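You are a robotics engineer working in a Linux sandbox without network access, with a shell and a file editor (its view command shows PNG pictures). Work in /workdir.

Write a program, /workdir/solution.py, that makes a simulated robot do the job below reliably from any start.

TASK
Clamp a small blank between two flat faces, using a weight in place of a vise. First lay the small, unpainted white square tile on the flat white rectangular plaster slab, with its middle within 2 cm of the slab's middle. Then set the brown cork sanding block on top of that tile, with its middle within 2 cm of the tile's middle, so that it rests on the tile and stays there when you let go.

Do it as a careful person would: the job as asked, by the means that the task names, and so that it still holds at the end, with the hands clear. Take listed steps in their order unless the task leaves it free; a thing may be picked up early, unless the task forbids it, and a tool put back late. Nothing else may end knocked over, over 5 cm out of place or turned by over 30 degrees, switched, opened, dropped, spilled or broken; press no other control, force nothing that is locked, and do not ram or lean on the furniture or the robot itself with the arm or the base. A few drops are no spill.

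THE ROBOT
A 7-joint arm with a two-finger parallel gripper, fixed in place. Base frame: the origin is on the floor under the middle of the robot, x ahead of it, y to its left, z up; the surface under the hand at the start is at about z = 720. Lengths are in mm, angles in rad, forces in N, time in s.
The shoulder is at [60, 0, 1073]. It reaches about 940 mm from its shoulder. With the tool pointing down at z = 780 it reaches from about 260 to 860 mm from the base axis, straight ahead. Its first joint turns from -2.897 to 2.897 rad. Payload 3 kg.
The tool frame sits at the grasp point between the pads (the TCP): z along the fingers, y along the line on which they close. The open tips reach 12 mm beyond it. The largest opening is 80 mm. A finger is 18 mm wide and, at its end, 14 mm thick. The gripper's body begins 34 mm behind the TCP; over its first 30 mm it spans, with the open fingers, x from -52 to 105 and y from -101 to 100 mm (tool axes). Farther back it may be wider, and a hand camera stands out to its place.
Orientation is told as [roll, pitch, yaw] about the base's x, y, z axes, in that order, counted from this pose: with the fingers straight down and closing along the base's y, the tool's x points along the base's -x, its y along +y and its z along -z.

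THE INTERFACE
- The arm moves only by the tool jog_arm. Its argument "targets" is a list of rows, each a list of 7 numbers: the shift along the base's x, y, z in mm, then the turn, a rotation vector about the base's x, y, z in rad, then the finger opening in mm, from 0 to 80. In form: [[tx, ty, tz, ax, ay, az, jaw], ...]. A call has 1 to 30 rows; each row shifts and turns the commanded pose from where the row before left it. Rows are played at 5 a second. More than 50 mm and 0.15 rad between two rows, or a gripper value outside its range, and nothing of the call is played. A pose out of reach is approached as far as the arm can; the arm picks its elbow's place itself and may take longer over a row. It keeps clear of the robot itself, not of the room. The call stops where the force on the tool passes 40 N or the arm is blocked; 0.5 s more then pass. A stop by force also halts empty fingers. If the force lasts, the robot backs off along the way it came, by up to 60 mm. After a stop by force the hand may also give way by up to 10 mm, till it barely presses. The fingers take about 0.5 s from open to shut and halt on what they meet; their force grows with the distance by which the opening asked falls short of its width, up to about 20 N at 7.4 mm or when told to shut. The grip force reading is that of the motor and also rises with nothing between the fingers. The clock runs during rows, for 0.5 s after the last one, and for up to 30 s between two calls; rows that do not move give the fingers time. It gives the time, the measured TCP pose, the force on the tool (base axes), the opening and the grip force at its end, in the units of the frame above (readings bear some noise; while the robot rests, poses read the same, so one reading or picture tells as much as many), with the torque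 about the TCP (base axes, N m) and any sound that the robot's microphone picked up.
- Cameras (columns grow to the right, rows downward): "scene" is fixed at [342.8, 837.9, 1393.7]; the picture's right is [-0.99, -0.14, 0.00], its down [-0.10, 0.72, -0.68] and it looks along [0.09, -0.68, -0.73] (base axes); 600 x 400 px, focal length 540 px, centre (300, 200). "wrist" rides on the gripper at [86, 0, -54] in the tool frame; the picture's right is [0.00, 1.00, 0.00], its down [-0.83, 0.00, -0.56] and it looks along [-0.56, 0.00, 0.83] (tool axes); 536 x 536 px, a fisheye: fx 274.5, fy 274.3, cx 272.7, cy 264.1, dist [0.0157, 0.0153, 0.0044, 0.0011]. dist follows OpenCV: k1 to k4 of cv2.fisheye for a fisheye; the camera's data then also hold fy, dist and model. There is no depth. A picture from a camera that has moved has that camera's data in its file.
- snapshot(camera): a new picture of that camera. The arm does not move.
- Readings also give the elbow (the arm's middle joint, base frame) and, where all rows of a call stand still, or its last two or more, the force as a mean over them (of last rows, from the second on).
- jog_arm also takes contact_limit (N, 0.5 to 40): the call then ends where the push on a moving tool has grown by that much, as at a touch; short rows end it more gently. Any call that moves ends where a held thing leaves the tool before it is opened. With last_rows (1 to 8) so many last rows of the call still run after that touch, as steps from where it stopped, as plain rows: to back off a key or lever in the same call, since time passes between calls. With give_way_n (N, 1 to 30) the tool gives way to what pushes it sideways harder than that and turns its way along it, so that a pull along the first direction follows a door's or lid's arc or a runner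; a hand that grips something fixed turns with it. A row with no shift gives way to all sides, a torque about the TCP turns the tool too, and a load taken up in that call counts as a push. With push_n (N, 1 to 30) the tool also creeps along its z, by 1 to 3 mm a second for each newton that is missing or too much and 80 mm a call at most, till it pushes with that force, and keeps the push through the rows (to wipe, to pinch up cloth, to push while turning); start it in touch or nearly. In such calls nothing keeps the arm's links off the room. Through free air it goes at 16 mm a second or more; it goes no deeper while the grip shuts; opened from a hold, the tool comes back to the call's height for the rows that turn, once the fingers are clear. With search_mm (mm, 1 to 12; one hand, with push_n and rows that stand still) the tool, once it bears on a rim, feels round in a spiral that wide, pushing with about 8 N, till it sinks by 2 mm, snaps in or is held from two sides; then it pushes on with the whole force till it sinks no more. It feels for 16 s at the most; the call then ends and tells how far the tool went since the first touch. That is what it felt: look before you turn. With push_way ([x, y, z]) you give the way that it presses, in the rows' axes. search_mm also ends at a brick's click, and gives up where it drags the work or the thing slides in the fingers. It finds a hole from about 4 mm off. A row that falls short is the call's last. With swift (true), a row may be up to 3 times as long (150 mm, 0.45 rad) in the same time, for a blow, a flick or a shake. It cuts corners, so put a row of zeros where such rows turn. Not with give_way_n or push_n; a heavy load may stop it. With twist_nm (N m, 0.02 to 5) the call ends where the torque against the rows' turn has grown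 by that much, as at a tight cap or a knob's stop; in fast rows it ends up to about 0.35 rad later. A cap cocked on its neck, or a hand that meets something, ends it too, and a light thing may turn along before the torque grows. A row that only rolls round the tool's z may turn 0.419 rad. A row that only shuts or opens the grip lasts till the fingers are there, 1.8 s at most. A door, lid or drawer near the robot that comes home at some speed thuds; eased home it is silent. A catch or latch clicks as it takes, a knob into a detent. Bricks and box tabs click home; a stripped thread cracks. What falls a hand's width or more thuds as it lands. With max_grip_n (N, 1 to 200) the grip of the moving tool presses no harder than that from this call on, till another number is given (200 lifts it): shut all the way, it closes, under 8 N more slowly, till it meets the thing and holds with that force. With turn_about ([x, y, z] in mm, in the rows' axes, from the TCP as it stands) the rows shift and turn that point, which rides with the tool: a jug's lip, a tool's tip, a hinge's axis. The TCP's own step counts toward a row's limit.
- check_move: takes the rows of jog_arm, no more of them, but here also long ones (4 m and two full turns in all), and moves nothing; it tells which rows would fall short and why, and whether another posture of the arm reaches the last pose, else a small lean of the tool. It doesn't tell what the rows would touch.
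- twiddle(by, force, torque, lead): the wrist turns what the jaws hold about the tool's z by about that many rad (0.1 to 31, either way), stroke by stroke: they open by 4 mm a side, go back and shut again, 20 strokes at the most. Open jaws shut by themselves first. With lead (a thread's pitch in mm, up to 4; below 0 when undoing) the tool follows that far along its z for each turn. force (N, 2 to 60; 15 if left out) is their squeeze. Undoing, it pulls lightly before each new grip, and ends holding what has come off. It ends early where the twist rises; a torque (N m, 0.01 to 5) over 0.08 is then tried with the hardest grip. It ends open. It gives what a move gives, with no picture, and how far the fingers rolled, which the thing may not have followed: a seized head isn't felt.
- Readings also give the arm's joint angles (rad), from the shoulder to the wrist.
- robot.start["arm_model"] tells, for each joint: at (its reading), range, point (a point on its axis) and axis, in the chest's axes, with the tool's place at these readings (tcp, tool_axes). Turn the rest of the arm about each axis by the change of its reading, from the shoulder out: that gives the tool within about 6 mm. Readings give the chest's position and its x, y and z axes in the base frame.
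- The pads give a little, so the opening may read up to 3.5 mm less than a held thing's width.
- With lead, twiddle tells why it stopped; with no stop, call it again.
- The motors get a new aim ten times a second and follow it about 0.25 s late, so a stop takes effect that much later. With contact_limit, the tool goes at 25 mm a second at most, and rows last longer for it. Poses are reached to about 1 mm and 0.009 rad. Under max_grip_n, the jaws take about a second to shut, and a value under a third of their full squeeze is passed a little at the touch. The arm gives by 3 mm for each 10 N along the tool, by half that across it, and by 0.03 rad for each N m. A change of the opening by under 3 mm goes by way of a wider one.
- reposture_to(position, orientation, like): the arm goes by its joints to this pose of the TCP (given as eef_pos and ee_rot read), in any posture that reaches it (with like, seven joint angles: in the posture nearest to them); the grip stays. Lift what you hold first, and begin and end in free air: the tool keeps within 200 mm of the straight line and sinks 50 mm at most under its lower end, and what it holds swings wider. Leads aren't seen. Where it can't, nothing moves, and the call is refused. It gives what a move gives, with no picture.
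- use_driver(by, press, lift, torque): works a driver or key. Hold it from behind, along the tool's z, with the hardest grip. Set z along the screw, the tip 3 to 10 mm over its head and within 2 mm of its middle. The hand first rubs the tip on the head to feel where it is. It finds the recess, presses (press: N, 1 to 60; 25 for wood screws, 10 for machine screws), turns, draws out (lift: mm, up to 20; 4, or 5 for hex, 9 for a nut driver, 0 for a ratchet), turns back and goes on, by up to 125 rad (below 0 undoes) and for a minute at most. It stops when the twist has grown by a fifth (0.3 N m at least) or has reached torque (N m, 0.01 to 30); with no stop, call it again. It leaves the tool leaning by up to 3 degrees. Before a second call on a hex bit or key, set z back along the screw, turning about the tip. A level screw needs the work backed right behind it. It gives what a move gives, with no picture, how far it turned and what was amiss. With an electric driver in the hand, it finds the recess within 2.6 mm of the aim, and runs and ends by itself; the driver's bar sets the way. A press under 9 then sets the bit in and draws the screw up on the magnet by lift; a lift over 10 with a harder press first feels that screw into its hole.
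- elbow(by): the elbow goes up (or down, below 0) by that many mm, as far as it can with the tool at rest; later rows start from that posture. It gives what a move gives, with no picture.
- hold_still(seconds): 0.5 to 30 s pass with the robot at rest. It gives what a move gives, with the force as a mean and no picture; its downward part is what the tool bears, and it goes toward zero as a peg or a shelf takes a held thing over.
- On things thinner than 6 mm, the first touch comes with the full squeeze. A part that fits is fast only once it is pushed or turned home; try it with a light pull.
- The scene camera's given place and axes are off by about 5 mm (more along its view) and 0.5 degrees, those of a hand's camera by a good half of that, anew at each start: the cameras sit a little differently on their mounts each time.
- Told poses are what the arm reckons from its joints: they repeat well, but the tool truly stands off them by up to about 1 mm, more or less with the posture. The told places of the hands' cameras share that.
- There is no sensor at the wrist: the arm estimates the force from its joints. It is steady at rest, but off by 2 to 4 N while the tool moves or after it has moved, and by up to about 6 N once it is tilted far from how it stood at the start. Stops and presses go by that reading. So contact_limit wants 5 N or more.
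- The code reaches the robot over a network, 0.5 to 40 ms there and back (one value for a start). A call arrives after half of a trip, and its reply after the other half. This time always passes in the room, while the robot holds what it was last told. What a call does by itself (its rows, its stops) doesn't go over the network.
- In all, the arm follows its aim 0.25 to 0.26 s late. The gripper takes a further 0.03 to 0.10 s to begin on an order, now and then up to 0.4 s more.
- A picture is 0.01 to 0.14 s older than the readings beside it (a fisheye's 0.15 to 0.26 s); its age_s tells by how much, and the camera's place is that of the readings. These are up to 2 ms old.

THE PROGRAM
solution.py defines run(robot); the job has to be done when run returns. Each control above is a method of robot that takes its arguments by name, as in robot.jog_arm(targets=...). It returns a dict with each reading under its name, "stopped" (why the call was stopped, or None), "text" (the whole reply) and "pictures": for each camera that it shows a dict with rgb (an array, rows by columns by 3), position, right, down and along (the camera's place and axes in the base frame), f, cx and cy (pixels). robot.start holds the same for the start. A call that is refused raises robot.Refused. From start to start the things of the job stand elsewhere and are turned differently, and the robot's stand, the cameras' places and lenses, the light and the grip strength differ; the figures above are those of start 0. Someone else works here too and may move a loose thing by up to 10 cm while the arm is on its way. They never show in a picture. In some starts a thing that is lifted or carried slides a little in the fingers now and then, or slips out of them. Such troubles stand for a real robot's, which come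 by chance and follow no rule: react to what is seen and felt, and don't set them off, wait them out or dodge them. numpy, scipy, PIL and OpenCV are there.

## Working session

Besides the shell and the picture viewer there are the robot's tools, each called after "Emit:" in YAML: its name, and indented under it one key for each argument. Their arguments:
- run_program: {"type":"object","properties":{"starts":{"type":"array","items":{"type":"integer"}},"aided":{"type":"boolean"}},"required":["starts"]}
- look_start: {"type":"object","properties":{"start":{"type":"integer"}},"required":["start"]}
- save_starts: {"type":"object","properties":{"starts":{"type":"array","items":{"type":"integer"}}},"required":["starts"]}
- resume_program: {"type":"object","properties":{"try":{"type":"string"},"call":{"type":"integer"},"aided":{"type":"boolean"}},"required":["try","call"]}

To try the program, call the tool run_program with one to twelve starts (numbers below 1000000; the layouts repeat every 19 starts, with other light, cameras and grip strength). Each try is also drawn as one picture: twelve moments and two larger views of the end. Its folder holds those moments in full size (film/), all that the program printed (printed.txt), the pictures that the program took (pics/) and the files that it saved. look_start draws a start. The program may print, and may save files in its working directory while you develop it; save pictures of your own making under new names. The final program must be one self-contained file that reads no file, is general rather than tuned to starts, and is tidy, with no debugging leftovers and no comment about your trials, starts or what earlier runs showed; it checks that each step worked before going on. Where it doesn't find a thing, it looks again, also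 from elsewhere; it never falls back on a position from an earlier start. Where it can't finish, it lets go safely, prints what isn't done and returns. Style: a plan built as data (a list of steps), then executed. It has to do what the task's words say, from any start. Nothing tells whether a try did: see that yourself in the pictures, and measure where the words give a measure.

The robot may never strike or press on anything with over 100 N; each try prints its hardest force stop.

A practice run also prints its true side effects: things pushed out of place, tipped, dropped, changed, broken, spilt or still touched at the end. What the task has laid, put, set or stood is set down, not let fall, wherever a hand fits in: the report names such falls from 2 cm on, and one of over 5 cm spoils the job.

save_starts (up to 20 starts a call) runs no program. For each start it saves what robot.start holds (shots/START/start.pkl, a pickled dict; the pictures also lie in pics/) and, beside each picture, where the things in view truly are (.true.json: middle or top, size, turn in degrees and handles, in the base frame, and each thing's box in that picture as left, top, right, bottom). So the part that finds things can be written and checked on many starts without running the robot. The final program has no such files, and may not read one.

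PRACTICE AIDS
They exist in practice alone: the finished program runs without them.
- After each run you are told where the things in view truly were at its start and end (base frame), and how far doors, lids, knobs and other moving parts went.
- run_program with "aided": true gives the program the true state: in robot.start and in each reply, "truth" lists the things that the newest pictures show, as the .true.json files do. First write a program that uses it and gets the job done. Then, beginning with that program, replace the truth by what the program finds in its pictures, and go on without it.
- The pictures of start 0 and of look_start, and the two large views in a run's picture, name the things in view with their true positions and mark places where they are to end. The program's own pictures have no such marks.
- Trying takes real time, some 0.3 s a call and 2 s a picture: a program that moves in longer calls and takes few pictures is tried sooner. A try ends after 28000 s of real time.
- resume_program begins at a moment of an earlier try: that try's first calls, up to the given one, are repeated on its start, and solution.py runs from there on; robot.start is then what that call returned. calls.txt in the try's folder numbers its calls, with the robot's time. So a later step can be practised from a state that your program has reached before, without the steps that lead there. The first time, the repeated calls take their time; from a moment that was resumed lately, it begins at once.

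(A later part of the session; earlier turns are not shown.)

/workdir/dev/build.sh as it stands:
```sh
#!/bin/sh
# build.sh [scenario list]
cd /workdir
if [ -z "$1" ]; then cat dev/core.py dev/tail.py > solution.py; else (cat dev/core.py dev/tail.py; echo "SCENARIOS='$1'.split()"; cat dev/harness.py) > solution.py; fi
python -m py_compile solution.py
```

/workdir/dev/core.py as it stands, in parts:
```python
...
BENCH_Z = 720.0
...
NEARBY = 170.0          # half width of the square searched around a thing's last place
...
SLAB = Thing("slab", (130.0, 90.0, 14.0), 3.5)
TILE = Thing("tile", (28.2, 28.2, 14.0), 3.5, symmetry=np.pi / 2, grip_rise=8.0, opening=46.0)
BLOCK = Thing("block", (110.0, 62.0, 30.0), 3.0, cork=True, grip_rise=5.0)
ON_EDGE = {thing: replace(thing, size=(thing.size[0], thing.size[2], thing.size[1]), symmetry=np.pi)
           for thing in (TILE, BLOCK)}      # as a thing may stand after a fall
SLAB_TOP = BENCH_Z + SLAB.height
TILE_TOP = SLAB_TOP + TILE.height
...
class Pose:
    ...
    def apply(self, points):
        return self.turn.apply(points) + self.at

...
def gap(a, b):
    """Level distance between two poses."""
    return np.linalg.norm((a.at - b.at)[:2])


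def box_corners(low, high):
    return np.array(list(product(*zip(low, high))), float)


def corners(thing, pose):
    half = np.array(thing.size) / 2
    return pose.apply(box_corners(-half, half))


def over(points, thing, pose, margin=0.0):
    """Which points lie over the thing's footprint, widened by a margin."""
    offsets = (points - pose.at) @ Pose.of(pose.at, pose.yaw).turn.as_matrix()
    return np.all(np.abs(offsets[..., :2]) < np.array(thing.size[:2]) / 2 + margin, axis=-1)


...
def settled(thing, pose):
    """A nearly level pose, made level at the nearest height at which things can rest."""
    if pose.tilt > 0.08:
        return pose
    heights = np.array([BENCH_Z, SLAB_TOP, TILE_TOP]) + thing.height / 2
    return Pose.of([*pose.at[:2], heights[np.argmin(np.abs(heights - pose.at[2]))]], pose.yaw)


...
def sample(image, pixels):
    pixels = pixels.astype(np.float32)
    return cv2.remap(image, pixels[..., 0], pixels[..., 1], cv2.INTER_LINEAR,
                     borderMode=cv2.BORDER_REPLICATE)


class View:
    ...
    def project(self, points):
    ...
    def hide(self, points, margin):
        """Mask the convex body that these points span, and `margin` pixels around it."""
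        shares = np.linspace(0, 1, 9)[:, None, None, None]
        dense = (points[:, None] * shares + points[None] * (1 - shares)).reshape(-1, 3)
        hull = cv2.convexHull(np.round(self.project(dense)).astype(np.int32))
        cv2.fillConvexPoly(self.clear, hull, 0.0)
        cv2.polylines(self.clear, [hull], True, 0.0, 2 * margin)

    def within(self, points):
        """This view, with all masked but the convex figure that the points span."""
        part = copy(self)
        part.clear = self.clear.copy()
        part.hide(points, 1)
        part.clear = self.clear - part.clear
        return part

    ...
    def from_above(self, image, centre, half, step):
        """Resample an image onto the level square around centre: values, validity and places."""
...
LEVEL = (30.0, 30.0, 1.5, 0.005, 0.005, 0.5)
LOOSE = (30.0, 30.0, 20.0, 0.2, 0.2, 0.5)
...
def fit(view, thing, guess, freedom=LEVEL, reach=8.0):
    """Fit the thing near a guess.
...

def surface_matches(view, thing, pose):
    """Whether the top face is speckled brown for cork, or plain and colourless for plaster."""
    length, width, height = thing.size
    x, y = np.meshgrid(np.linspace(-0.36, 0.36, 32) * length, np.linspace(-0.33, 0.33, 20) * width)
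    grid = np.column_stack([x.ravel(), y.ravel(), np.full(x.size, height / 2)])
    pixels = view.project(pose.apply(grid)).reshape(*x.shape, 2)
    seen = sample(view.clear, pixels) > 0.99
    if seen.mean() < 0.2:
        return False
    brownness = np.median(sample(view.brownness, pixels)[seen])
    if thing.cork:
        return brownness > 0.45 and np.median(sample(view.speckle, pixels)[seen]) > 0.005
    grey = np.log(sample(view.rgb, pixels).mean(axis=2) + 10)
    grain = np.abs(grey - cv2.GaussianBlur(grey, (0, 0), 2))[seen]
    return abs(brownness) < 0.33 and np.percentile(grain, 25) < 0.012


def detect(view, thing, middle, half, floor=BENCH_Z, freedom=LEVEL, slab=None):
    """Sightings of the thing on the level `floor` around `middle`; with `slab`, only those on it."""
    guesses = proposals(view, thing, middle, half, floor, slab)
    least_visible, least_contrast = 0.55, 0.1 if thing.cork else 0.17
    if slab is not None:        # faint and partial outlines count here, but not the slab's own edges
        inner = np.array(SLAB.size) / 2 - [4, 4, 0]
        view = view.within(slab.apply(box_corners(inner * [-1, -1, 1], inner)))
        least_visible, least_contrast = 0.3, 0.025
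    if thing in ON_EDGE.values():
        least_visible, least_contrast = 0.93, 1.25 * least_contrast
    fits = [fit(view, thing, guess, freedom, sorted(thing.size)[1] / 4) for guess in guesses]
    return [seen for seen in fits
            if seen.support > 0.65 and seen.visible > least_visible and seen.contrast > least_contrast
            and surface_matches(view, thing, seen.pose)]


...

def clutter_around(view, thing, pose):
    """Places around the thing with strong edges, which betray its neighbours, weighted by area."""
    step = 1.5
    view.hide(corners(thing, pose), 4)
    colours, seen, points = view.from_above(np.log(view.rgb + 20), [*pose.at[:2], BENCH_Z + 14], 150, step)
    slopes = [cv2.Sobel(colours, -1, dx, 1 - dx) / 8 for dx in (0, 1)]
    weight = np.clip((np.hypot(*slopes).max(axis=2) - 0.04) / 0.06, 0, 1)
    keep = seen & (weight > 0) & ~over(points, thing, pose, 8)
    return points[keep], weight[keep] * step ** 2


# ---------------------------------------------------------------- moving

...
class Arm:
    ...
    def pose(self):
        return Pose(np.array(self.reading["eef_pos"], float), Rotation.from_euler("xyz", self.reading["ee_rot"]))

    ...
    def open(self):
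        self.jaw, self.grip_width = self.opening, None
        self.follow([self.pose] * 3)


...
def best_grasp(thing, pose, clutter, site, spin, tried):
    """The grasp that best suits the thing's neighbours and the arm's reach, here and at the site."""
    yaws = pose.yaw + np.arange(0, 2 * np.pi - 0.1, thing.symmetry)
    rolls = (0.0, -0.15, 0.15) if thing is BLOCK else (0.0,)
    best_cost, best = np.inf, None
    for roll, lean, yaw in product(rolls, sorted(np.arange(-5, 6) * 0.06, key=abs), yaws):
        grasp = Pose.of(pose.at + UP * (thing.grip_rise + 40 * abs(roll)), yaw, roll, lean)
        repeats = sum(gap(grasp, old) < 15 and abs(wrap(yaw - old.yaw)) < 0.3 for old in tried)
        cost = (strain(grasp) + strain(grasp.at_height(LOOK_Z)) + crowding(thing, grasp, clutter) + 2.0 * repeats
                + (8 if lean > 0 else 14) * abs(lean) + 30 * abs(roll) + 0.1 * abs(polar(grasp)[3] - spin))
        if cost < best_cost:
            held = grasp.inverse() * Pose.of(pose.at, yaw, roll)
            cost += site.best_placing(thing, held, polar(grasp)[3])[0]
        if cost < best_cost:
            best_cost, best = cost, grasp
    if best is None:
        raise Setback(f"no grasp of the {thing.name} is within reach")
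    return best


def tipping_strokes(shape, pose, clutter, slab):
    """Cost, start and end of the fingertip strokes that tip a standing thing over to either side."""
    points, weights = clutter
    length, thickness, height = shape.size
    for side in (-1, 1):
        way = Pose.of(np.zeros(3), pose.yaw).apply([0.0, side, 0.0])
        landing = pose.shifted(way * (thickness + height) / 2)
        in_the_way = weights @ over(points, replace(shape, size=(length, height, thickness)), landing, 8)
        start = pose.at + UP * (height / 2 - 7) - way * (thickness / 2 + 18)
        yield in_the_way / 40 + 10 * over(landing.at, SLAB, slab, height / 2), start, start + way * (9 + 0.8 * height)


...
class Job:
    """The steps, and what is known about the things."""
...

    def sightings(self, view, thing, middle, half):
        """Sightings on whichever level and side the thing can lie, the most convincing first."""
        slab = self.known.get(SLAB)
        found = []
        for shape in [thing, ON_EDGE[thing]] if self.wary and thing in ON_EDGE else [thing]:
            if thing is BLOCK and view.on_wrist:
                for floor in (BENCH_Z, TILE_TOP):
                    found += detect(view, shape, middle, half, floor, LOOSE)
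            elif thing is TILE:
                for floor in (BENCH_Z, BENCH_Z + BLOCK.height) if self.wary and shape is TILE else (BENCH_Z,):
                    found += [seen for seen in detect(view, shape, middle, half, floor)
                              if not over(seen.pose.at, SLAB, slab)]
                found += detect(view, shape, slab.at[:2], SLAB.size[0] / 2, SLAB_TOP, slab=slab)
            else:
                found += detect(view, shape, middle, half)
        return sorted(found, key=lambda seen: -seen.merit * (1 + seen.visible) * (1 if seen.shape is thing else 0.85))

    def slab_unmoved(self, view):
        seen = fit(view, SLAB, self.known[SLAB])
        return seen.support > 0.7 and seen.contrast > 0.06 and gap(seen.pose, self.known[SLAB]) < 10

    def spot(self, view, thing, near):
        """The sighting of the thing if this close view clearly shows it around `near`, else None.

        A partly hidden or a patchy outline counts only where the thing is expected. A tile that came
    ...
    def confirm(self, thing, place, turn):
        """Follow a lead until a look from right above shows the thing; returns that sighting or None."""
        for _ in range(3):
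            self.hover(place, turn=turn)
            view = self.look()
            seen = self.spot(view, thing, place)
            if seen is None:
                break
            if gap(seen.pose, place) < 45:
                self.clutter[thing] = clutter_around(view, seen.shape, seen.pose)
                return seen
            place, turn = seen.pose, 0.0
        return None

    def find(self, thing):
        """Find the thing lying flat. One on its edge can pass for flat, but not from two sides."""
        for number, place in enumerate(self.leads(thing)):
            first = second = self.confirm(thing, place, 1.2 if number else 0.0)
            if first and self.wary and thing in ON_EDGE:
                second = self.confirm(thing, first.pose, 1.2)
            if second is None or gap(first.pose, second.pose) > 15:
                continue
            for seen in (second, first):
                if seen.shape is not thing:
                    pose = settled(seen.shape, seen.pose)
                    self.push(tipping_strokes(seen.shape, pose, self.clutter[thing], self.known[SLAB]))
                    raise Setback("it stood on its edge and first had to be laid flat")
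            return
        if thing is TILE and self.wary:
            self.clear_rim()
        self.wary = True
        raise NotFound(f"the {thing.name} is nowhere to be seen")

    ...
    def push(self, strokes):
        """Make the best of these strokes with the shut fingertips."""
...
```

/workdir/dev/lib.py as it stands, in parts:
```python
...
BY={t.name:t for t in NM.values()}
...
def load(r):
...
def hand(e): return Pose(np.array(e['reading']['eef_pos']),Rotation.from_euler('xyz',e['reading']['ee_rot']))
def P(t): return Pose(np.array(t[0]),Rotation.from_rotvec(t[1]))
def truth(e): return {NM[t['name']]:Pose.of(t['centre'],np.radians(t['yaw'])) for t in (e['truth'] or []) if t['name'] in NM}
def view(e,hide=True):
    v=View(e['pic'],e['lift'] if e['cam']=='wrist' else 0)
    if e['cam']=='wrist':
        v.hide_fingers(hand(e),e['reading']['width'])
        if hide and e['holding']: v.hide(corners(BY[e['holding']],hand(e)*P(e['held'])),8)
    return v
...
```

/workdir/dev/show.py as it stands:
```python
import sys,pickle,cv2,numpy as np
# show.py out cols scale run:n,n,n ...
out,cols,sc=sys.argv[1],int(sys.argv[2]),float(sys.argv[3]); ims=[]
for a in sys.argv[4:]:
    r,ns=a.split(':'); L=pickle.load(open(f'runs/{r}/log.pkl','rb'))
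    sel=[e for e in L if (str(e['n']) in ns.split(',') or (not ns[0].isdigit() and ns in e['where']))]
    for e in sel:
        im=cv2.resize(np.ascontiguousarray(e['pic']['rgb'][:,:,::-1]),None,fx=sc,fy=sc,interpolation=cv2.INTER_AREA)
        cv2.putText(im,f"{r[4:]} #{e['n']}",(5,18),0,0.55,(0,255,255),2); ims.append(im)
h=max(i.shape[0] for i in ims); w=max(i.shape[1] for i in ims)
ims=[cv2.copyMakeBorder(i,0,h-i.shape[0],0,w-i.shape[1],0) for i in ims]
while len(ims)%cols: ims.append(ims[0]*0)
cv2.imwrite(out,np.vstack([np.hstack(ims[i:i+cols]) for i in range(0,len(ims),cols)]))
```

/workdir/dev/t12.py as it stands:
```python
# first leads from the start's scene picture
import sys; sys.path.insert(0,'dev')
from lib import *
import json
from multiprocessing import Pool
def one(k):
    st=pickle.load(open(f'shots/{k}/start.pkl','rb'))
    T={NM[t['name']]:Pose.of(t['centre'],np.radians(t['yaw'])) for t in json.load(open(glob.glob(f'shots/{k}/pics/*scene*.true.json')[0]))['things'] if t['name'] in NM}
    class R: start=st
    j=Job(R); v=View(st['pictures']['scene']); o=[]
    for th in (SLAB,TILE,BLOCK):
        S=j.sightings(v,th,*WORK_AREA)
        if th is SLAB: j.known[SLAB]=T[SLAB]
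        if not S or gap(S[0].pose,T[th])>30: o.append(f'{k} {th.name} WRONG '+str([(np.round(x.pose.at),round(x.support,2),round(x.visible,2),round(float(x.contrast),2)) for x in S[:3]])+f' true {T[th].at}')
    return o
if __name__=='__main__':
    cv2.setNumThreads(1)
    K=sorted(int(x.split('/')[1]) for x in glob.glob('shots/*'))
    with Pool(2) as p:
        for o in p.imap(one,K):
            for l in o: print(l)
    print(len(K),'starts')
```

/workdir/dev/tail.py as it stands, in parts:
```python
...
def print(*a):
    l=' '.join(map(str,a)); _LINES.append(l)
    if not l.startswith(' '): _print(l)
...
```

View /tmp/a.png

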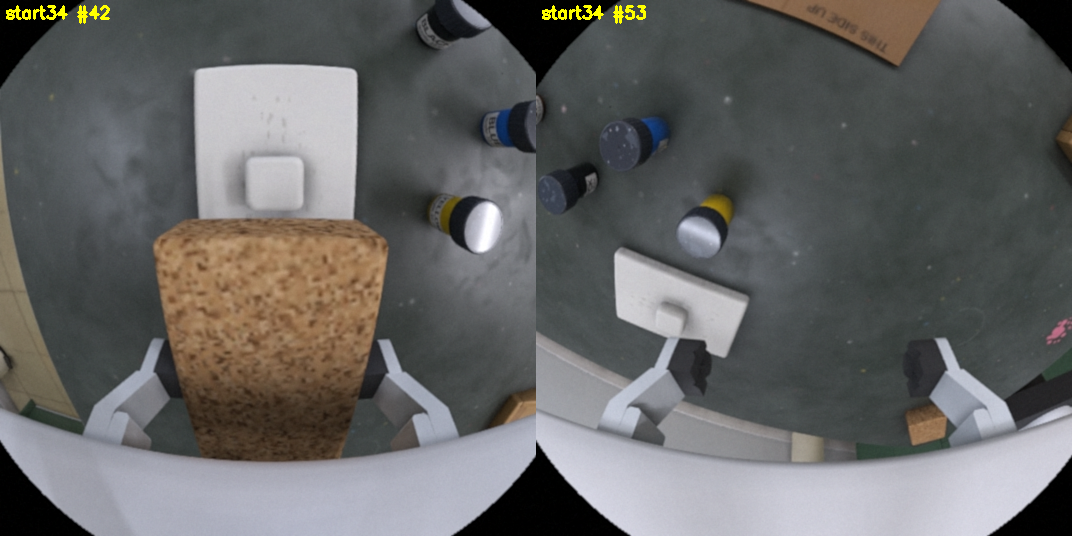

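```bash
cd /workdir && cat > dev/t17.py <<'E'
# true and false tile candidates in close wrist views: spread of brightness on the top face, whiteness relative to picture
import sys; sys.path.insert(0,'dev')
from lib import *
from multiprocessing import Pool
def spread(v,thing,pose):
    length,width,height=thing.size
    x, y = np.meshgrid(np.linspace(-0.36, 0.36, 32) * length, np.linspace(-0.33, 0.33, 20) * width)
    grid = np.column_stack([x.ravel(), y.ravel(), np.full(x.size, height / 2)])
    px = v.project(pose.apply(grid)).reshape(*x.shape, 2); seen=sample(v.clear,px)>.99
    g=np.log(sample(v.rgb,px).mean(axis=2)+10)[seen]
    return np.ptp(np.percentile(g,[10,90])), np.exp(np.median(g))-10
def one(r):
    out=[]; k=0; lastT=None
    for n,e in load(r).items():
        T=truth(e)
        if TILE in T: lastT=T[TILE]
        if e['cam']!='wrist' or hand(e).at[2]>900 or lastT is None: continue
        k+=1
        if k>22: break
        v=view(e); H=hand(e)
        for shape in (TILE,ON_EDGE[TILE]):
            for x in detect(v,shape,H.at[:2],NEARBY):
                if x.support<.76 or SLAB in T and over(x.pose.at,SLAB,T[SLAB]): continue
                out.append((r,n,shape is TILE,gap(x.pose,lastT)<18,x.support,x.visible,float(x.contrast),*spread(v,shape,x.pose),np.round(x.pose.at)))
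    return out
if __name__=='__main__':
    cv2.setNumThreads(1)
    R_=[r.split('/')[1] for g in sys.argv[1:] for r in sorted(glob.glob('runs/'+g))]
    with Pool(2) as p: O=[x for o in p.imap(one,R_) for x in o]
    pickle.dump(O,open('/tmp/t17.pkl','wb'))
    T=[x for x in O if x[3] and x[2]]; F=[x for x in O if not x[3]]
    print(len(T),'true: spread',np.percentile([x[7] for x in T],[50,90,99,100]).round(3),'grey',np.percentile([x[8] for x in T],[0,1,10,50]).round(0),'contrast',np.percentile([x[6] for x in T],[0,1,10,50]).round(2))
    for x in F: print(x[0],x[1],'flat' if x[2] else 'edge',f's{x[4]:.2f} v{x[5]:.2f} c{x[6]:.2f} spread {x[7]:.3f} grey {x[8]:.0f}',x[9])
E
timeout 560 python dev/t17.py '00[5689]_*' '011_*' | head -70
```

```text
126 true: spread [0.014 0.061 0.099 0.119] grey [160. 162. 206. 229.] contrast [0.18 0.19 0.28 0.41]
005_start11 36 flat s0.81 v0.60 c0.35 spread 0.192 grey 185 [734. 519. 727.]
005_start16 18 edge s0.92 v1.00 c0.47 spread 0.454 grey 93 [702. 440. 735.]
005_start3 10 flat s0.89 v0.57 c0.38 spread 0.598 grey 154 [581. -62. 727.]
005_start3 25 flat s0.85 v0.64 c0.18 spread 0.163 grey 232 [888. 160. 727.]
005_start5 6 flat s0.96 v0.81 c0.35 spread 0.219 grey 230 [717. -83. 727.]
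006_start1 21 flat s0.95 v0.79 c0.25 spread 0.365 grey 189 [833. 157. 727.]
006_start1 21 flat s0.96 v0.76 c0.18 spread 0.231 grey 188 [836. 189. 727.]
006_start1 24 flat s0.81 v0.76 c0.40 spread 0.223 grey 129 [787. 501. 727.]
006_start13 15 flat s0.85 v0.64 c0.18 spread 0.003 grey 255 [815. 140. 727.]
006_start13 17 flat s0.92 v0.67 c0.21 spread 0.169 grey 253 [806. 183. 727.]
006_start20 22 flat s0.81 v0.77 c0.40 spread 0.278 grey 144 [787. 502. 727.]
006_start21 47 flat s0.78 v0.62 c0.26 spread 0.095 grey 123 [ 820. -417.  727.]
006_start21 62 flat s0.85 v0.65 c0.38 spread 0.018 grey 161 [ 811. -481.  727.]
006_start21 65 flat s0.83 v0.61 c0.31 spread 0.015 grey 172 [ 819. -483.  727.]
008_start30 7 flat s0.98 v0.55 c0.35 spread 0.309 grey 254 [618. 387. 727.]
009_start34 2 flat s0.93 v0.56 c0.37 spread 0.012 grey 254 [779. 475. 727.]
009_start34 26 flat s0.78 v1.00 c0.18 spread 0.011 grey 224 [291. 366. 727.]
009_start34 33 edge s0.78 v1.00 c0.22 spread 0.115 grey 224 [284. 362. 734.]
009_start34 53 flat s0.79 v1.00 c0.19 spread 0.013 grey 234 [285. 370. 727.]
009_start34 65 flat s0.77 v1.00 c0.18 spread 0.012 grey 220 [288. 369. 727.]
009_start38 2 edge s0.78 v1.00 c0.27 spread 0.032 grey 219 [664. 301. 734.]
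011_start34 25 flat s0.77 v1.00 c0.18 spread 0.305 grey 163 [743. 442. 727.]
011_start34 27 flat s0.79 v1.00 c0.18 spread 0.313 grey 159 [743. 443. 727.]
011_start34 42 flat s0.90 v1.00 c0.18 spread 0.229 grey 246 [747. 444. 727.]
011_start34 59 flat s0.94 v0.55 c0.24 spread 0.343 grey 201 [780. 472. 727.]
```

```bash
cd /workdir && python - <<'E'
s=open('dev/core.py').read()
def rep(a,b):
    global s
    assert s.count(a)==1,(s.count(a),a)
    s=s.replace(a,b)
rep('''    return abs(brownness) < 0.33 and np.percentile(grain, 25) < 0.012
''','''    gleams = view.on_wrist and thing is not SLAB and np.ptp(np.percentile(grey[seen], [10, 90])) > 0.16
    return abs(brownness) < 0.33 and np.percentile(grain, 25) < 0.012 and not gleams
''')
rep('"""Whether the top face is speckled brown for cork, or plain and colourless for plaster."""','"""Whether the top face is speckled brown for cork, or plain, matt and colourless for plaster."""')
old=s[s.index("def clutter_around("):s.index("# ---------------------------------------------------------------- moving")]
rep(old,'''def clutter_around(view, thing, pose, slab):
    """Places around the thing that the slab covers or where edges betray a neighbour, weighted by area."""
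    step = 1.5
    view.hide(corners(thing, pose), 4)
    colours, seen, points = view.from_above(np.log(view.rgb + 20), [*pose.at[:2], SLAB_TOP], 150, step)
    slopes = [cv2.Sobel(colours, -1, dx, 1 - dx) / 8 for dx in (0, 1)]
    weight = np.clip((np.hypot(*slopes).max(axis=2) - 0.04) / 0.06, 0, 1) * (seen & ~over(points, thing, pose, 8))
    if not over(pose.at, SLAB, slab):
        weight[over(points, SLAB, slab)] = 1.0
    return points[weight > 0], weight[weight > 0] * step ** 2


''')
rep("clutter_around(view, seen.shape, seen.pose)","clutter_around(view, seen.shape, seen.pose, self.known[SLAB])")
rep("def tipping_strokes(shape, pose, clutter, slab):","def tipping_strokes(shape, pose, clutter):")
rep("yield in_the_way / 40 + 10 * over(landing.at, SLAB, slab, height / 2), start,","yield in_the_way / 40, start,")
rep('''                    pose = settled(seen.shape, seen.pose)
                    self.push(tipping_strokes(seen.shape, pose, self.clutter[thing], self.known[SLAB]))
''','''                    self.push(tipping_strokes(seen.shape, settled(seen.shape, seen.pose), self.clutter[thing]))
''')
rep("+ 2.0 * repeats","+ 5.0 * repeats")
old=s[s.index("    def sightings("):s.index("    def slab_unmoved(")]
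rep(old,'''    def sightings(self, view, thing, middle, half):
        """Sightings on whichever level and side the thing can lie, the most convincing first."""
        def credit(seen):
            stayed = thing in self.known and gap(seen.pose, self.known[thing]) < 25
            return seen.merit * (1 + seen.visible) * (1.3 if stayed else 1) * (1 if seen.shape is thing else 0.85)

        slab = self.known.get(SLAB)
        found = []
        for shape in [thing, ON_EDGE[thing]] if self.wary and thing in ON_EDGE else [thing]:
            if thing is BLOCK and view.on_wrist:
                for floor in (BENCH_Z, TILE_TOP):
                    found += detect(view, shape, middle, half, floor, LOOSE)
            elif thing is TILE:
                found += [seen for seen in detect(view, shape, middle, half) if not over(seen.pose.at, SLAB, slab)]
                found += detect(view, shape, slab.at[:2], SLAB.size[0] / 2, SLAB_TOP, slab=slab)
            else:
                found += detect(view, shape, middle, half)
        if thing is TILE and self.wary:     # it may have fallen onto the block
            for block in detect(view, BLOCK, middle, half)[:1]:
                on_top = detect(view, TILE, block.pose.at[:2], BLOCK.size[0] / 2, BENCH_Z + BLOCK.height)
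                found += [seen for seen in on_top if over(seen.pose.at, BLOCK, block.pose)]
        return sorted(found, key=credit, reverse=True)

''')
open('dev/core.py','w').write(s)
E
cat > dev/t18.py <<'E'
# whole spot() on logged close views, wary: is the accepted tile the true one?
import sys; sys.path.insert(0,'dev')
from lib import *
from multiprocessing import Pool
class R: start={}
def one(r):
    out=[]; k=0
    for n,e in load(r).items():
        T=truth(e)
        if TILE not in T or e['cam']!='wrist' or e['holding']=='tile' or 'slab' not in e['known']: continue
        if BLOCK in T and gap(T[BLOCK],T[TILE])<25 and T[BLOCK].at[2]>T[TILE].at[2] or gap(hand(e),T[TILE])>90 or not 800<hand(e).at[2]<900: continue
        tt=[t['tilt'] for t in e['truth'] if t['name']=='blank tile'][0]
        k+=1
        if k>LIM: break
        j=Job(R); j.known={BY[a]:P(b) for a,b in e['known'].items()}; j.wary=WARY
        x=j.spot(view(e),TILE,j.known.get(TILE,T[TILE]))
        ok=x is not None and np.linalg.norm(x.pose.at-T[TILE].at)<8 and (x.shape is TILE)==(abs(tt-90)>20)
        out.append('' if ok else f'{r} #{n} tilt{tt} z{T[TILE].at[2]} '+('None' if x is None else f'{"flat" if x.shape is TILE else "EDGE"} s{x.support:.2f} v{x.visible:.2f} c{x.contrast:.2f} {np.round(x.pose.at-T[TILE].at)}'))
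    return out
WARY=sys.argv[1]=='1'; LIM=int(sys.argv[2])
if __name__=='__main__':
    cv2.setNumThreads(1)
    R_=[r.split('/')[1] for g in sys.argv[3:] for r in sorted(glob.glob('runs/'+g))]
    with Pool(2) as p: O=[x for o in p.imap(one,R_) for x in o]
    print(len(O)); print('\n'.join([x for x in O if x][:50]))
E
timeout 570 python dev/t18.py 1 10 '007*' '009*' '01[01]*'
```

```text
108
007_start21 #56 tilt180 z741.0 None
009_start33 #18 tilt0 z741.0 None
009_start33 #22 tilt0 z741.0 flat s0.78 v1.00 c0.18 [ -2.   8. -14.]
009_start33 #26 tilt0 z741.0 None
009_start33 #30 tilt0 z741.0 None
009_start33 #34 tilt0 z741.0 flat s0.78 v1.00 c0.19 [ -2.   8. -14.]
009_start40 #27 tilt45 z735.0 None
009_start40 #31 tilt45 z735.0 None
009_start40 #33 tilt45 z735.0 None
009_start40 #50 tilt45 z735.0 None
009_start40 #59 tilt45 z735.0 None
010_start40 #21 tilt45 z735.0 None
```

```bash
cd /workdir && timeout 570 python dev/t18.py 0 6 '00[4568]*'
```

```text
197
006_start21 #26 tilt90 z734.0 None
008_start31 #43 tilt0 z741.0 None
```

```bash
cd /workdir && python - <<'E'
import sys; sys.path.insert(0,'dev')
from lib import *
sys.argv=['x']
exec(open('dev/t17.py').read().split('def one')[0])
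import core
sm=core.surface_matches
vals=[]
for r in [x.split('/')[1] for x in sorted(glob.glob('runs/00[45678]*'))]:
    k=0
    for n,e in load(r).items():
        T=truth(e)
        if TILE in T and e['cam']=='wrist' and e['holding']!='tile' and 739<T[TILE].at[2]<743 and gap(hand(e),T[TILE])<90 and 800<hand(e).at[2]<900 and not(BLOCK in T and gap(T[BLOCK],T[TILE])<25):
            v=view(e); sl=P(e['known']['slab']); inner = np.array(SLAB.size) / 2 - [4, 4, 0]
            x=fit(v.within(sl.apply(box_corners(inner * [-1, -1, 1], inner))),TILE,T[TILE],LEVEL,7)
            try: vals.append((round(spread(v,TILE,x.pose)[0],3),r,n,round(x.support,2),round(x.visible,2)))
            except Exception as ex: pass
print(len(vals),sorted(vals)[-8:]); print([v for v in vals if (v[1],v[2]) in (('007_start21',56),('008_start31',43))])
E
python dev/show.py /tmp/a.png 2 1 007_start21:56 008_start31:43
```

```text
167 [(np.float64(0.081), '005_start5', 42, np.float64(1.0), np.float64(1.0)), (np.float64(0.087), '005_start7', 37, np.float64(1.0), np.float64(0.72)), (np.float64(0.093), '004_start0', 48, np.float64(1.0), np.float64(1.0)), (np.float64(0.103), '007_start21', 39, np.float64(1.0), np.float64(1.0)), (np.float64(0.108), '007_start21', 41, np.float64(1.0), np.float64(1.0)), (np.float64(0.123), '006_start24', 36, np.float64(1.0), np.float64(1.0)), (np.float64(0.14), '007_start21', 43, np.float64(1.0), np.float64(1.0)), (np.float64(0.215), '007_start21', 56, np.float64(1.0), np.float64(1.0))]
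[(np.float64(0.215), '007_start21', 56, np.float64(1.0), np.float64(1.0)), (np.float64(0.012), '008_start31', 43, np.float64(0.86), np.float64(1.0))]
```

View /tmp/a.png

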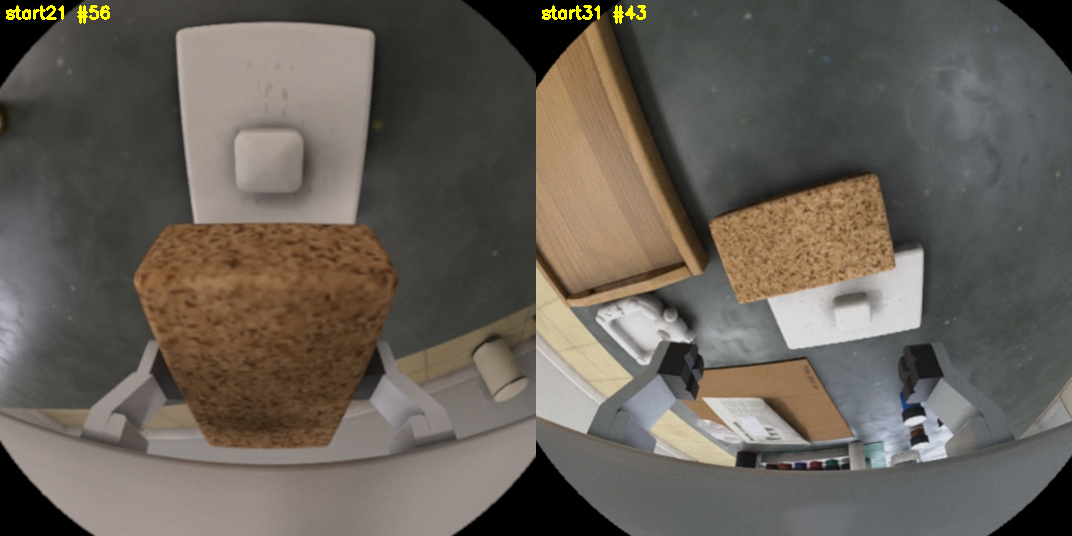

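```bash
cd /workdir && python - <<'E'
s=open('dev/core.py').read()
def rep(a,b):
    global s
    assert s.count(a)==1,(s.count(a),a)
    s=s.replace(a,b)
rep('''    gleams = view.on_wrist and thing is not SLAB and np.ptp(np.percentile(grey[seen], [10, 90])) > 0.16
''','''    gleams = must_be_matt and np.ptp(np.percentile(grey[seen], [10, 90])) > 0.2
''')
rep("def surface_matches(view, thing, pose):","def surface_matches(view, thing, pose, must_be_matt):")
rep('"""Whether the top face is speckled brown for cork, or plain, matt and colourless for plaster."""','"""Whether the top face is speckled brown for cork, or plain and colourless for plaster."""')
rep('''    fits = [fit(view, thing, guess, freedom, sorted(thing.size)[1] / 4) for guess in guesses]
''','''    must_be_matt = view.on_wrist and thing is not SLAB and slab is None     # a gleaming lid can look like the tile
    fits = [fit(view, thing, guess, freedom, sorted(thing.size)[1] / 4) for guess in guesses]
''')
rep("and surface_matches(view, thing, seen.pose)]","and surface_matches(view, thing, seen.pose, must_be_matt)]")
open('dev/core.py','w').write(s)
E
dev/build.sh "T1 T1 T1 T1 T4 TK"; python dev/t18.py 1 10 '007*' '011*'
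```

```text
20
```

Emit:
run_program:
  starts: [41,42,43,44,45,46,47,48]
  aided: true

```text
start 41: the program ran to its end; ended at 135 s after 68 calls; force stops 0; side effects: none; picture: runs/012_start41/film.png
truly, at the start (base frame, mm): blank tile middle [511.0, 71.0, 727.0], turned 171.0 degrees; plaster plaque middle [723.0, 311.0, 727.0], turned 60.0 degrees; sanding block middle [443.0, 289.0, 735.0], turned 125.0 degrees
truly, at the end (base frame, mm): plaster plaque middle [723.0, 311.0, 727.0], turned 60.0 degrees; sanding block middle [726.0, 313.0, 763.0], turned 120.0 degrees; paint pot cap middle [764.0, 438.0, 757.0], turned 45.0 degrees; paint pot middle [764.0, 438.0, 740.0], turned 45.0 degrees; paint pot cap middle [834.0, 460.0, 757.0], turned 75.0 degrees; paint pot middle [834.0, 460.0, 740.0], turned 75.0 degrees; paint pot cap middle [834.0, 537.0, 757.0], turned 105.0 degrees; blank dish middle [878.0, 125.0, 734.0], turned 51.0 degrees; paint pot middle [834.0, 537.0, 740.0], turned 105.0 degrees; flattened carton middle [988.0, 312.0, 722.0], turned 45.0 degrees; newspaper middle [1025.0, 323.0, 726.0], its own corners [[991.0, 215.0, 724.0], [1136.0, 338.0, 722.0], [1056.0, 433.0, 729.0], [938.0, 287.0, 756.0]], 94% lying open; tissue middle [1038.0, 315.0, 725.0], its own corners [[1017.0, 275.0, 725.0], [1081.0, 331.0, 724.0], [1059.0, 355.0, 725.0], [996.0, 300.0, 725.0]], 100% lying open; casting tray middle [721.0, -14.0, 732.0], turned 45.0 degrees; glue bottle middle [1025.0, 514.0, 761.0], turned -165.0 degrees; paint pot cap middle [1066.0, 524.0, 763.0], turned 145.0 degrees; paint pot middle [1066.0, 524.0, 746.0], turned 145.0 degrees
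HARNESS T1 release at [-44.  49.  73.] in slab frame
Could not lay the tile on the slab: it slipped out of the fingers.
The tile rests on the slab, 7 mm from its middle.
The block rests on the tile, 1 mm from its middle.
Done: the tile is clamped between the slab and the block.

start 42: the program ran to its end; ended at 151 s after 84 calls; force stops 0; side effects: none; picture: runs/012_start42/film.png
truly, at the start (base frame, mm): blank tile middle [439.0, 224.0, 727.0], turned 33.0 degrees; plaster plaque middle [555.0, 351.0, 727.0], turned -118.0 degrees; sanding block middle [514.0, 518.0, 735.0], turned 125.0 degrees; casting tray middle [651.0, 57.0, 732.0], turned 45.0 degrees
truly, at the end (base frame, mm): plaster plaque middle [555.0, 351.0, 727.0], turned -118.0 degrees; sanding block middle [556.0, 346.0, 763.0], turned 167.0 degrees; paint pot cap middle [693.0, 509.0, 757.0], turned 45.0 degrees; paint pot middle [693.0, 509.0, 740.0], turned 45.0 degrees; paint pot cap middle [764.0, 530.0, 757.0], turned 75.0 degrees; paint pot middle [764.0, 530.0, 740.0], turned 75.0 degrees; blank dish middle [807.0, 196.0, 734.0], turned 51.0 degrees; casting tray middle [651.0, 57.0, 732.0], turned 45.0 degrees; paint pot cap middle [764.0, 608.0, 757.0], turned 105.0 degrees; paint pot middle [764.0, 608.0, 740.0], turned 105.0 degrees; flattened carton middle [917.0, 383.0, 722.0], turned 45.0 degrees; paint pot cap middle [841.0, 629.0, 757.0], turned 135.0 degrees; paint pot middle [841.0, 629.0, 740.0], turned 135.0 degrees; newspaper middle [954.0, 394.0, 726.0], its own corners [[921.0, 286.0, 724.0], [1066.0, 409.0, 722.0], [985.0, 504.0, 729.0], [868.0, 358.0, 756.0]], 94% lying open; tissue middle [967.0, 386.0, 725.0], its own corners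 [[946.0, 346.0, 725.0], [1010.0, 402.0, 724.0], [989.0, 426.0, 725.0], [925.0, 370.0, 725.0]], 100% lying open
Could not pick up the tile: the fingers closed to 0 mm, not on the tile's sides.
HARNESS T1 release at [-38. -49.  73.] in slab frame
Could not lay the tile on the slab: it slipped out of the fingers.
The tile rests on the slab, 1 mm from its middle.
The block rests on the tile, 3 mm from its middle.
Done: the tile is clamped between the slab and the block.

start 43: the program ran to its end; ended at 278 s after 108 calls; force stops 0; side effects: none; picture: runs/012_start43/film.png
truly, at the start (base frame, mm): blank tile middle [608.0, 206.0, 727.0], turned 117.0 degrees; plaster plaque middle [388.0, 295.0, 727.0], turned -163.0 degrees; sanding block middle [415.0, 78.0, 735.0], turned 125.0 degrees
truly, at the end (base frame, mm): plaster plaque middle [388.0, 295.0, 727.0], turned -163.0 degrees; sanding block middle [388.0, 298.0, 763.0], turned -164.0 degrees; casting tray middle [651.0, 56.0, 732.0], turned 45.0 degrees; paint pot cap middle [693.0, 509.0, 757.0], turned 45.0 degrees; paint pot middle [693.0, 509.0, 740.0], turned 45.0 degrees
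HARNESS T1 release at [-64. -33.  73.] in slab frame
Could not lay the tile on the slab: it slipped out of the fingers.
Could not pick up the tile: it was caught on the slab's rim and first had to be pushed off.
The tile rests on the slab, 7 mm from its middle.
The block rests on the tile, 6 mm from its middle.
Done: the tile is clamped between the slab and the block.

start 44: the program ran to its end; ended at 134 s after 68 calls; force stops 0; side effects: none; picture: runs/012_start44/film.png
truly, at the start (base frame, mm): blank tile middle [296.0, 768.0, 727.0], turned 95.0 degrees; plaster plaque middle [117.0, 773.0, 727.0], turned -17.0 degrees; sanding block middle [331.0, 428.0, 735.0], turned 170.0 degrees; casting tray middle [520.0, 450.0, 732.0], turned 90.0 degrees; paint pot cap middle [230.0, 800.0, 757.0], turned 90.0 degrees; paint pot middle [230.0, 800.0, 740.0], turned 90.0 degrees; blank dish middle [532.0, 659.0, 734.0], turned 96.0 degrees
truly, at the end (base frame, mm): plaster plaque middle [117.0, 773.0, 727.0], turned -17.0 degrees; sanding block middle [118.0, 774.0, 763.0], turned -167.0 degrees; paint pot cap middle [231.0, 800.0, 757.0], turned 90.0 degrees; paint pot middle [231.0, 800.0, 740.0], turned 90.0 degrees; paint pot cap middle [265.0, 865.0, 757.0], turned 120.0 degrees; paint pot cap middle [210.0, 920.0, 757.0], turned 150.0 degrees; paint pot middle [265.0, 865.0, 740.0], turned 120.0 degrees; paint pot middle [210.0, 920.0, 740.0], turned 150.0 degrees; paint pot cap middle [250.0, 990.0, 757.0], turned 180.0 degrees; paint pot middle [250.0, 990.0, 740.0], turned -180.0 degrees; glue bottle cap middle [361.0, 1039.0, 802.0], turned -120.0 degrees; glue bottle middle [361.0, 1039.0, 761.0], turned -120.0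 degrees; flattened carton middle [478.0, 869.0, 722.0], turned 90.0 degrees; paint pot cap middle [383.0, 1074.0, 763.0], turned -170.0 degrees; newspaper middle [496.0, 903.0, 726.0], its own corners [[549.0, 803.0, 724.0], [565.0, 992.0, 722.0], [441.0, 1003.0, 729.0], [460.0, 817.0, 756.0]], 94% lying open; tissue middle [511.0, 907.0, 725.0], its own corners [[524.0, 864.0, 725.0], [530.0, 948.0, 724.0], [498.0, 950.0, 725.0], [492.0, 866.0, 725.0]], 100% lying open
HARNESS T1 release at [-37. -34.  72.] in slab frame
Could not lay the tile on the slab: it slipped out of the fingers.
The tile rests on the slab, 4 mm from its middle.
The block rests on the tile, 4 mm from its middle.
Done: the tile is clamped between the slab and the block.

start 45: the program ran to its end; ended at 155 s after 80 calls; force stops 0; side effects: none; picture: runs/012_start45/film.png
truly, at the start (base frame, mm): blank tile middle [555.0, 428.0, 727.0], turned 137.0 degrees; plaster plaque middle [588.0, 605.0, 727.0], turned -129.0 degrees; sanding block middle [401.0, 491.0, 735.0], turned 125.0 degrees
truly, at the end (base frame, mm): plaster plaque middle [588.0, 605.0, 727.0], turned -129.0 degrees; sanding block middle [592.0, 605.0, 763.0], turned -129.0 degrees; paint pot cap middle [693.0, 509.0, 757.0], turned 45.0 degrees; paint pot middle [693.0, 509.0, 740.0], turned 45.0 degrees; paint pot cap middle [764.0, 608.0, 757.0], turned 105.0 degrees; paint pot cap middle [764.0, 530.0, 757.0], turned 75.0 degrees; paint pot middle [764.0, 608.0, 740.0], turned 105.0 degrees; paint pot middle [764.0, 530.0, 740.0], turned 75.0 degrees; flattened carton middle [917.0, 383.0, 722.0], turned 45.0 degrees; newspaper middle [954.0, 394.0, 726.0], its own corners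 [[921.0, 286.0, 724.0], [1066.0, 409.0, 722.0], [985.0, 504.0, 729.0], [868.0, 358.0, 756.0]], 94% lying open
Could not pick up the tile: the fingers closed to 0 mm, not on the tile's sides.
HARNESS T1 release at [-13. -24.  73.] in slab frame
Could not lay the tile on the slab: it slipped out of the fingers.
The tile rests on the slab, 4 mm from its middle.
The block rests on the tile, 3 mm from its middle.
Done: the tile is clamped between the slab and the block.

start 46: the program ran to its end; ended at 319 s after 121 calls; force stops 0; side effects: none; picture: runs/012_start46/film.png
truly, at the start (base frame, mm): blank tile middle [642.0, -308.0, 727.0], turned 110.0 degrees; plaster plaque middle [582.0, -56.0, 727.0], turned -24.0 degrees; sanding block middle [319.0, -186.0, 735.0], turned 80.0 degrees; paint pot cap middle [800.0, -180.0, 757.0], turned 0.0 degrees; paint pot middle [800.0, -180.0, 740.0], turned 0.0 degrees; casting tray middle [450.0, -470.0, 732.0], turned 0.0 degrees; paint pot cap middle [865.0, -215.0, 757.0], turned 30.0 degrees
truly, at the end (base frame, mm): plaster plaque middle [582.0, -56.0, 727.0], turned -24.0 degrees; sanding block middle [585.0, -56.0, 763.0], turned 157.0 degrees; paint pot cap middle [800.0, -180.0, 757.0], turned 0.0 degrees; paint pot middle [800.0, -180.0, 740.0], turned 0.0 degrees; blank dish middle [659.0, -482.0, 734.0], turned 6.0 degrees
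HARNESS T1 release at [ 21. -45.  74.] in slab frame
Could not lay the tile on the slab: it slipped out of the fingers.
Could not pick up the tile: it was caught on the slab's rim and first had to be pushed off.
The tile rests on the slab, 2 mm from its middle.
The block rests on the tile, 3 mm from its middle.
Done: the tile is clamped between the slab and the block.

start 47: the program ran to its end; ended at 81 s after 48 calls; force stops 0; side effects: none; picture: runs/012_start47/film.png
truly, at the start (base frame, mm): blank tile middle [559.0, 400.0, 727.0], turned -77.0 degrees; plaster plaque middle [685.0, 323.0, 727.0], turned 50.0 degrees; sanding block middle [445.0, 93.0, 735.0], turned 125.0 degrees
truly, at the end (base frame, mm): plaster plaque middle [685.0, 323.0, 727.0], turned 50.0 degrees; sanding block middle [686.0, 325.0, 763.0], turned -130.0 degrees; paint pot cap middle [728.0, 474.0, 757.0], turned 45.0 degrees; paint pot middle [728.0, 474.0, 740.0], turned 45.0 degrees; paint pot cap middle [799.0, 495.0, 757.0], turned 75.0 degrees; paint pot middle [799.0, 495.0, 740.0], turned 75.0 degrees; blank dish middle [843.0, 160.0, 734.0], turned 51.0 degrees; paint pot cap middle [799.0, 573.0, 757.0], turned 105.0 degrees; flattened carton middle [952.0, 347.0, 722.0], turned 45.0 degrees; paint pot middle [799.0, 573.0, 740.0], turned 105.0 degrees; newspaper middle [989.0, 359.0, 726.0], its own corners [[956.0, 251.0, 724.0], [1101.0, 373.0, 722.0], [1021.0, 468.0, 729.0], [903.0, 323.0, 756.0]], 94% lying open; casting tray middle [686.0, 21.0, 732.0], turned 45.0 degrees; paint pot cap middle [877.0, 594.0, 757.0], turned 135.0 degrees; tissue middle [1003.0, 351.0, 725.0], its own corners [[981.0, 311.0, 725.0], [1045.0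, 367.0, 724.0], [1024.0, 391.0, 725.0], [960.0, 335.0, 725.0]], 100% lying open; paint pot middle [877.0, 594.0, 740.0], turned 135.0 degrees; glue bottle middle [990.0, 549.0, 761.0], turned -165.0 degrees
HARNESS TK belief shifted [-49.  34.   0.]
The tile rests on the slab, 3 mm from its middle.
The block rests on the tile, 0 mm from its middle.
Done: the tile is clamped between the slab and the block.

start 48: the program ran to its end; ended at 125 s after 69 calls; force stops 0; side effects: none; picture: runs/012_start48/film.png
truly, at the start (base frame, mm): blank tile middle [574.0, 441.0, 727.0], turned -127.0 degrees; plaster plaque middle [578.0, 184.0, 727.0], turned -93.0 degrees; sanding block middle [390.0, 454.0, 735.0], turned 125.0 degrees; casting tray middle [721.0, 57.0, 732.0], turned 45.0 degrees
truly, at the end (base frame, mm): plaster plaque middle [578.0, 184.0, 727.0], turned -93.0 degrees; sanding block middle [582.0, 183.0, 763.0], turned 87.0 degrees; casting tray middle [721.0, 57.0, 732.0], turned 45.0 degrees; blank dish middle [878.0, 196.0, 734.0], turned 51.0 degrees; paint pot cap middle [764.0, 509.0, 757.0], turned 45.0 degrees; paint pot middle [764.0, 509.0, 740.0], turned 45.0 degrees; paint pot cap middle [834.0, 530.0, 757.0], turned 75.0 degrees; paint pot middle [834.0, 530.0, 740.0], turned 75.0 degrees
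HARNESS T1 release at [-70.  -2.  72.] in slab frame
Could not lay the tile on the slab: it slipped out of the fingers.
The tile rests on the slab, 4 mm from its middle.
The block rests on the tile, 3 mm from its middle.
Done: the tile is clamped between the slab and the block.
```

```bash
cd /workdir && awk 'length>120{print FILENAME": "FNR": "length}' dev/core.py; python - <<'E'
import ast,re,pickle,glob
s=open('dev/core.py').read(); t=ast.parse(s)
names=[n.name for n in ast.walk(t) if isinstance(n,(ast.FunctionDef,ast.ClassDef))]+[x.id for n in t.body if isinstance(n,ast.Assign) for x in n.targets if isinstance(x,ast.Name)]+[a.asname or a.name for n in t.body if isinstance(n,(ast.Import,ast.ImportFrom)) for a in n.names]
print('used once:',[n for n in names if len(re.findall(r'\b'+n+r'\b',s))<2])
print({(tuple(d['chest position']),round(d['eef_pos'][2])) for d in (pickle.load(open(f,'rb')) for f in glob.glob('shots/*/start.pkl'))})
E
python dev/t12.py | tail -22 | cut -c1-150; sed -n '/^# -* the job/,/    # Handling/p' dev/core.py
```

```text
used once: ['run', '__mul__']
{((-0.0, -0.0, 1073.0), 976), ((-0.2, -0.0, 1073.0), 1029), ((0.0, 0.0, 1073.0), 930), ((0.0, -0.1, 1073.2), 936), ((-0.2, 0.0, 1072.9), 986), ((0.1, -0.0, 1072.9), 957), ((-0.0, 0.2, 1073.0), 935), ((0.3, -0.1, 1073.1), 969), ((-0.1, 0.1, 1073.0), 1035), ((0.0, 0.1, 1073.0), 948), ((0.1, 0.0, 1072.9), 1005), ((0.1, 0.0, 1073.0), 959), ((0.0, -0.1, 1072.9), 931), ((-0.0, 0.2, 1072.9), 968), ((-0.1, 0.0, 1072.9), 980), ((0.1, 0.0, 1072.9), 1032), ((-0.2, -0.0, 1072.9), 1012), ((0.1, 0.0, 1073.1), 990), ((0.1, -0.1, 1073.2), 1026)}
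19 starts
# ---------------------------------------------------------------- the job

class Job:
    """The steps, and what is known about the things."""

    def __init__(self, robot):
        self.robot = robot
        self.arm = Arm(robot)
        self.known = {}         # the latest pose of each thing that has been seen from close by
        self.clutter = {}       # what stood around each thing when it was last found
        self.home = {}          # the site from which each thing was first taken
        self.tried = []         # grasps attempted since the last one that held
        self.load = None        # the thing in the fingers
        self.held = None        # its pose in the hand's frame
        self.wary = False       # set once something has fallen or gone missing
        self.camera_lift = 0.0  # how much higher the wrist camera sits than it reports

    # Looking

    def snapshot(self, camera):
        picture = self.robot.snapshot(camera=camera)["pictures"][camera]
        return View(picture, self.camera_lift if camera == "wrist" else 0.0)

    def look(self):
        """A wrist picture. A held block is measured in it, since it may have slid, and then masked."""
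        view = self.snapshot("wrist")
        if self.load is BLOCK:
            self.measure_held(view)
        if self.load is not None:
            view.hide(corners(self.load, self.arm.pose * self.held), 6)
        view.hide_fingers(self.arm.pose, self.arm.width)
        return view

    def measure_held(self, view):
        hand = self.arm.pose
        fits = [fit(view, self.load, hand * self.held * Pose.of([0, 0, 0], lean=lean), PINCHED, reach=12.0)
                for lean in (0.0, -0.2, 0.2)]
        seen = max(fits, key=lambda seen: seen.support)
        if seen.support < 0.65 or seen.visible < 0.4:
            raise Setback(f"the {self.load.name} does not sit properly in the fingers")
        self.held = hand.inverse() * seen.pose

    def sightings(self, view, thing, middle, half):
        """Sightings on whichever level and side the thing can lie, the most convincing first."""
        def credit(seen):
            stayed = thing in self.known and gap(seen.pose, self.known[thing]) < 25
            return seen.merit * (1 + seen.visible) * (1.3 if stayed else 1) * (1 if seen.shape is thing else 0.85)

        slab = self.known.get(SLAB)
        found = []
        for shape in [thing, ON_EDGE[thing]] if self.wary and thing in ON_EDGE else [thing]:
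            if thing is BLOCK and view.on_wrist:
                for floor in (BENCH_Z, TILE_TOP):
                    found += detect(view, shape, middle, half, floor, LOOSE)
            elif thing is TILE:
                found += [seen for seen in detect(view, shape, middle, half) if not over(seen.pose.at, SLAB, slab)]
                found += detect(view, shape, slab.at[:2], SLAB.size[0] / 2, SLAB_TOP, slab=slab)
            else:
                found += detect(view, shape, middle, half)
        if thing is TILE and self.wary:     # it may have fallen onto the block
            for block in detect(view, BLOCK, middle, half)[:1]:
                on_top = detect(view, TILE, block.pose.at[:2], BLOCK.size[0] / 2, BENCH_Z + BLOCK.height)
                found += [seen for seen in on_top if over(seen.pose.at, BLOCK, block.pose)]
        return sorted(found, key=credit, reverse=True)

    def slab_unmoved(self, view):
        seen = fit(view, SLAB, self.known[SLAB])
        return seen.support > 0.7 and seen.contrast > 0.06 and gap(seen.pose, self.known[SLAB]) < 10

    def spot(self, view, thing, near):
        """The sighting of the thing if this close view clearly shows it around `near`, else None.

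        A partly hidden or a patchy outline counts only where the thing is expected. A tile that came
        to rest on the slab is taken to be there while glare hides it and it shows nowhere else.
        """
        if thing is TILE and not self.slab_unmoved(view):
            self.spot(view, SLAB, self.known[SLAB])
        last = self.known.get(thing)
        for seen in self.sightings(view, thing, near.at[:2], NEARBY):
            expected = near if thing is TILE and at_slab_level(seen.shape, seen.pose) else last
            signs = [seen.support > 0.85, seen.visible > 0.8, expected is not None and gap(seen.pose, expected) < 25]
            if seen.support > 0.76 and sum(signs) >= 2:
                self.known[thing] = seen.pose
                return seen
        if thing is TILE and last and at_slab_level(TILE, last) and lost_in_glare(view, last):
            return Sighting(TILE, last)
        return None

    def lies_flat(self, thing):
        """Whether a fresh look shows the thing lying flat around its last place."""
        seen = self.spot(self.look(), thing, self.known[thing])
        return seen is not None and seen.shape is thing

    def hover(self, place, z=LOOK_Z, turn=0.0):
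        """Bring the upright hand over a place, as far as it reaches, turned toward mid-range by `turn`."""
        self.arm.rise(LOOK_Z)
        radius, bearing = polar(place)[:2]
        spin = np.clip(polar(self.arm.pose)[3], *SPINS)
        spin -= turn * np.sign(spin - np.mean(SPINS))
        self.arm.move(from_polar(np.clip(radius, 350, 760), bearing, z, spin))

    def leads(self, thing):
        """Places where the thing may be: the likeliest one, then what other viewpoints show."""
        def best(view):
            return [seen.pose for seen in self.sightings(view, thing, *WORK_AREA)[:2]]

        first = [self.known[thing]] if thing in self.known else best(View(self.robot.start["pictures"]["scene"]))
        yield from first
        for vantage in first[:1] + [from_polar(560, bearing, 0, 0) for bearing in (0.5, -0.3, 1.3)]:
            self.hover(vantage, SURVEY_Z)
            yield from best(self.look())
            yield from best(self.snapshot("scene"))

    def confirm(self, thing, place, turn):
        """Follow a lead until a look from right above shows the thing; returns that sighting or None."""
        for _ in range(3):
            self.hover(place, turn=turn)
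            view = self.look()
            seen = self.spot(view, thing, place)
            if seen is None:
                break
            if gap(seen.pose, place) < 45:
                self.clutter[thing] = clutter_around(view, seen.shape, seen.pose, self.known[SLAB])
                return seen
            place, turn = seen.pose, 0.0
        return None

    def find(self, thing):
        """Find the thing lying flat. One on its edge can pass for flat, but not from two sides."""
        for number, place in enumerate(self.leads(thing)):
            first = second = self.confirm(thing, place, 1.2 if number else 0.0)
            if first and self.wary and thing in ON_EDGE:
                second = self.confirm(thing, first.pose, 1.2)
            if second is None or gap(first.pose, second.pose) > 15:
                continue
            for seen in (second, first):
                if seen.shape is not thing:
                    self.push(tipping_strokes(seen.shape, settled(seen.shape, seen.pose), self.clutter[thing]))
                    raise Setback("it stood on its edge and first had to be laid flat")
            return
        if thing is TILE and self.wary:
            self.clear_rim()
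        self.wary = True
        raise NotFound(f"the {thing.name} is nowhere to be seen")

    def gauge(self, thing):
        """Find a thing on the bench; its apparent height shows how the wrist camera is mounted."""
        self.find(thing)
        true_pose = self.known[thing].at_height(BENCH_Z + thing.height / 2)
        self.camera_lift += true_pose.at[2] - self.known[thing].at[2]
        self.known[thing] = true_pose

    def site_on(self, base):
        """The middle of the base's top, turned like the slab."""
        z = TILE_TOP if base is TILE else SLAB_TOP
        return Site(Pose.of([*self.known[base].at[:2], z], self.known[SLAB].yaw), self.clutter[SLAB])

    # Handling
```

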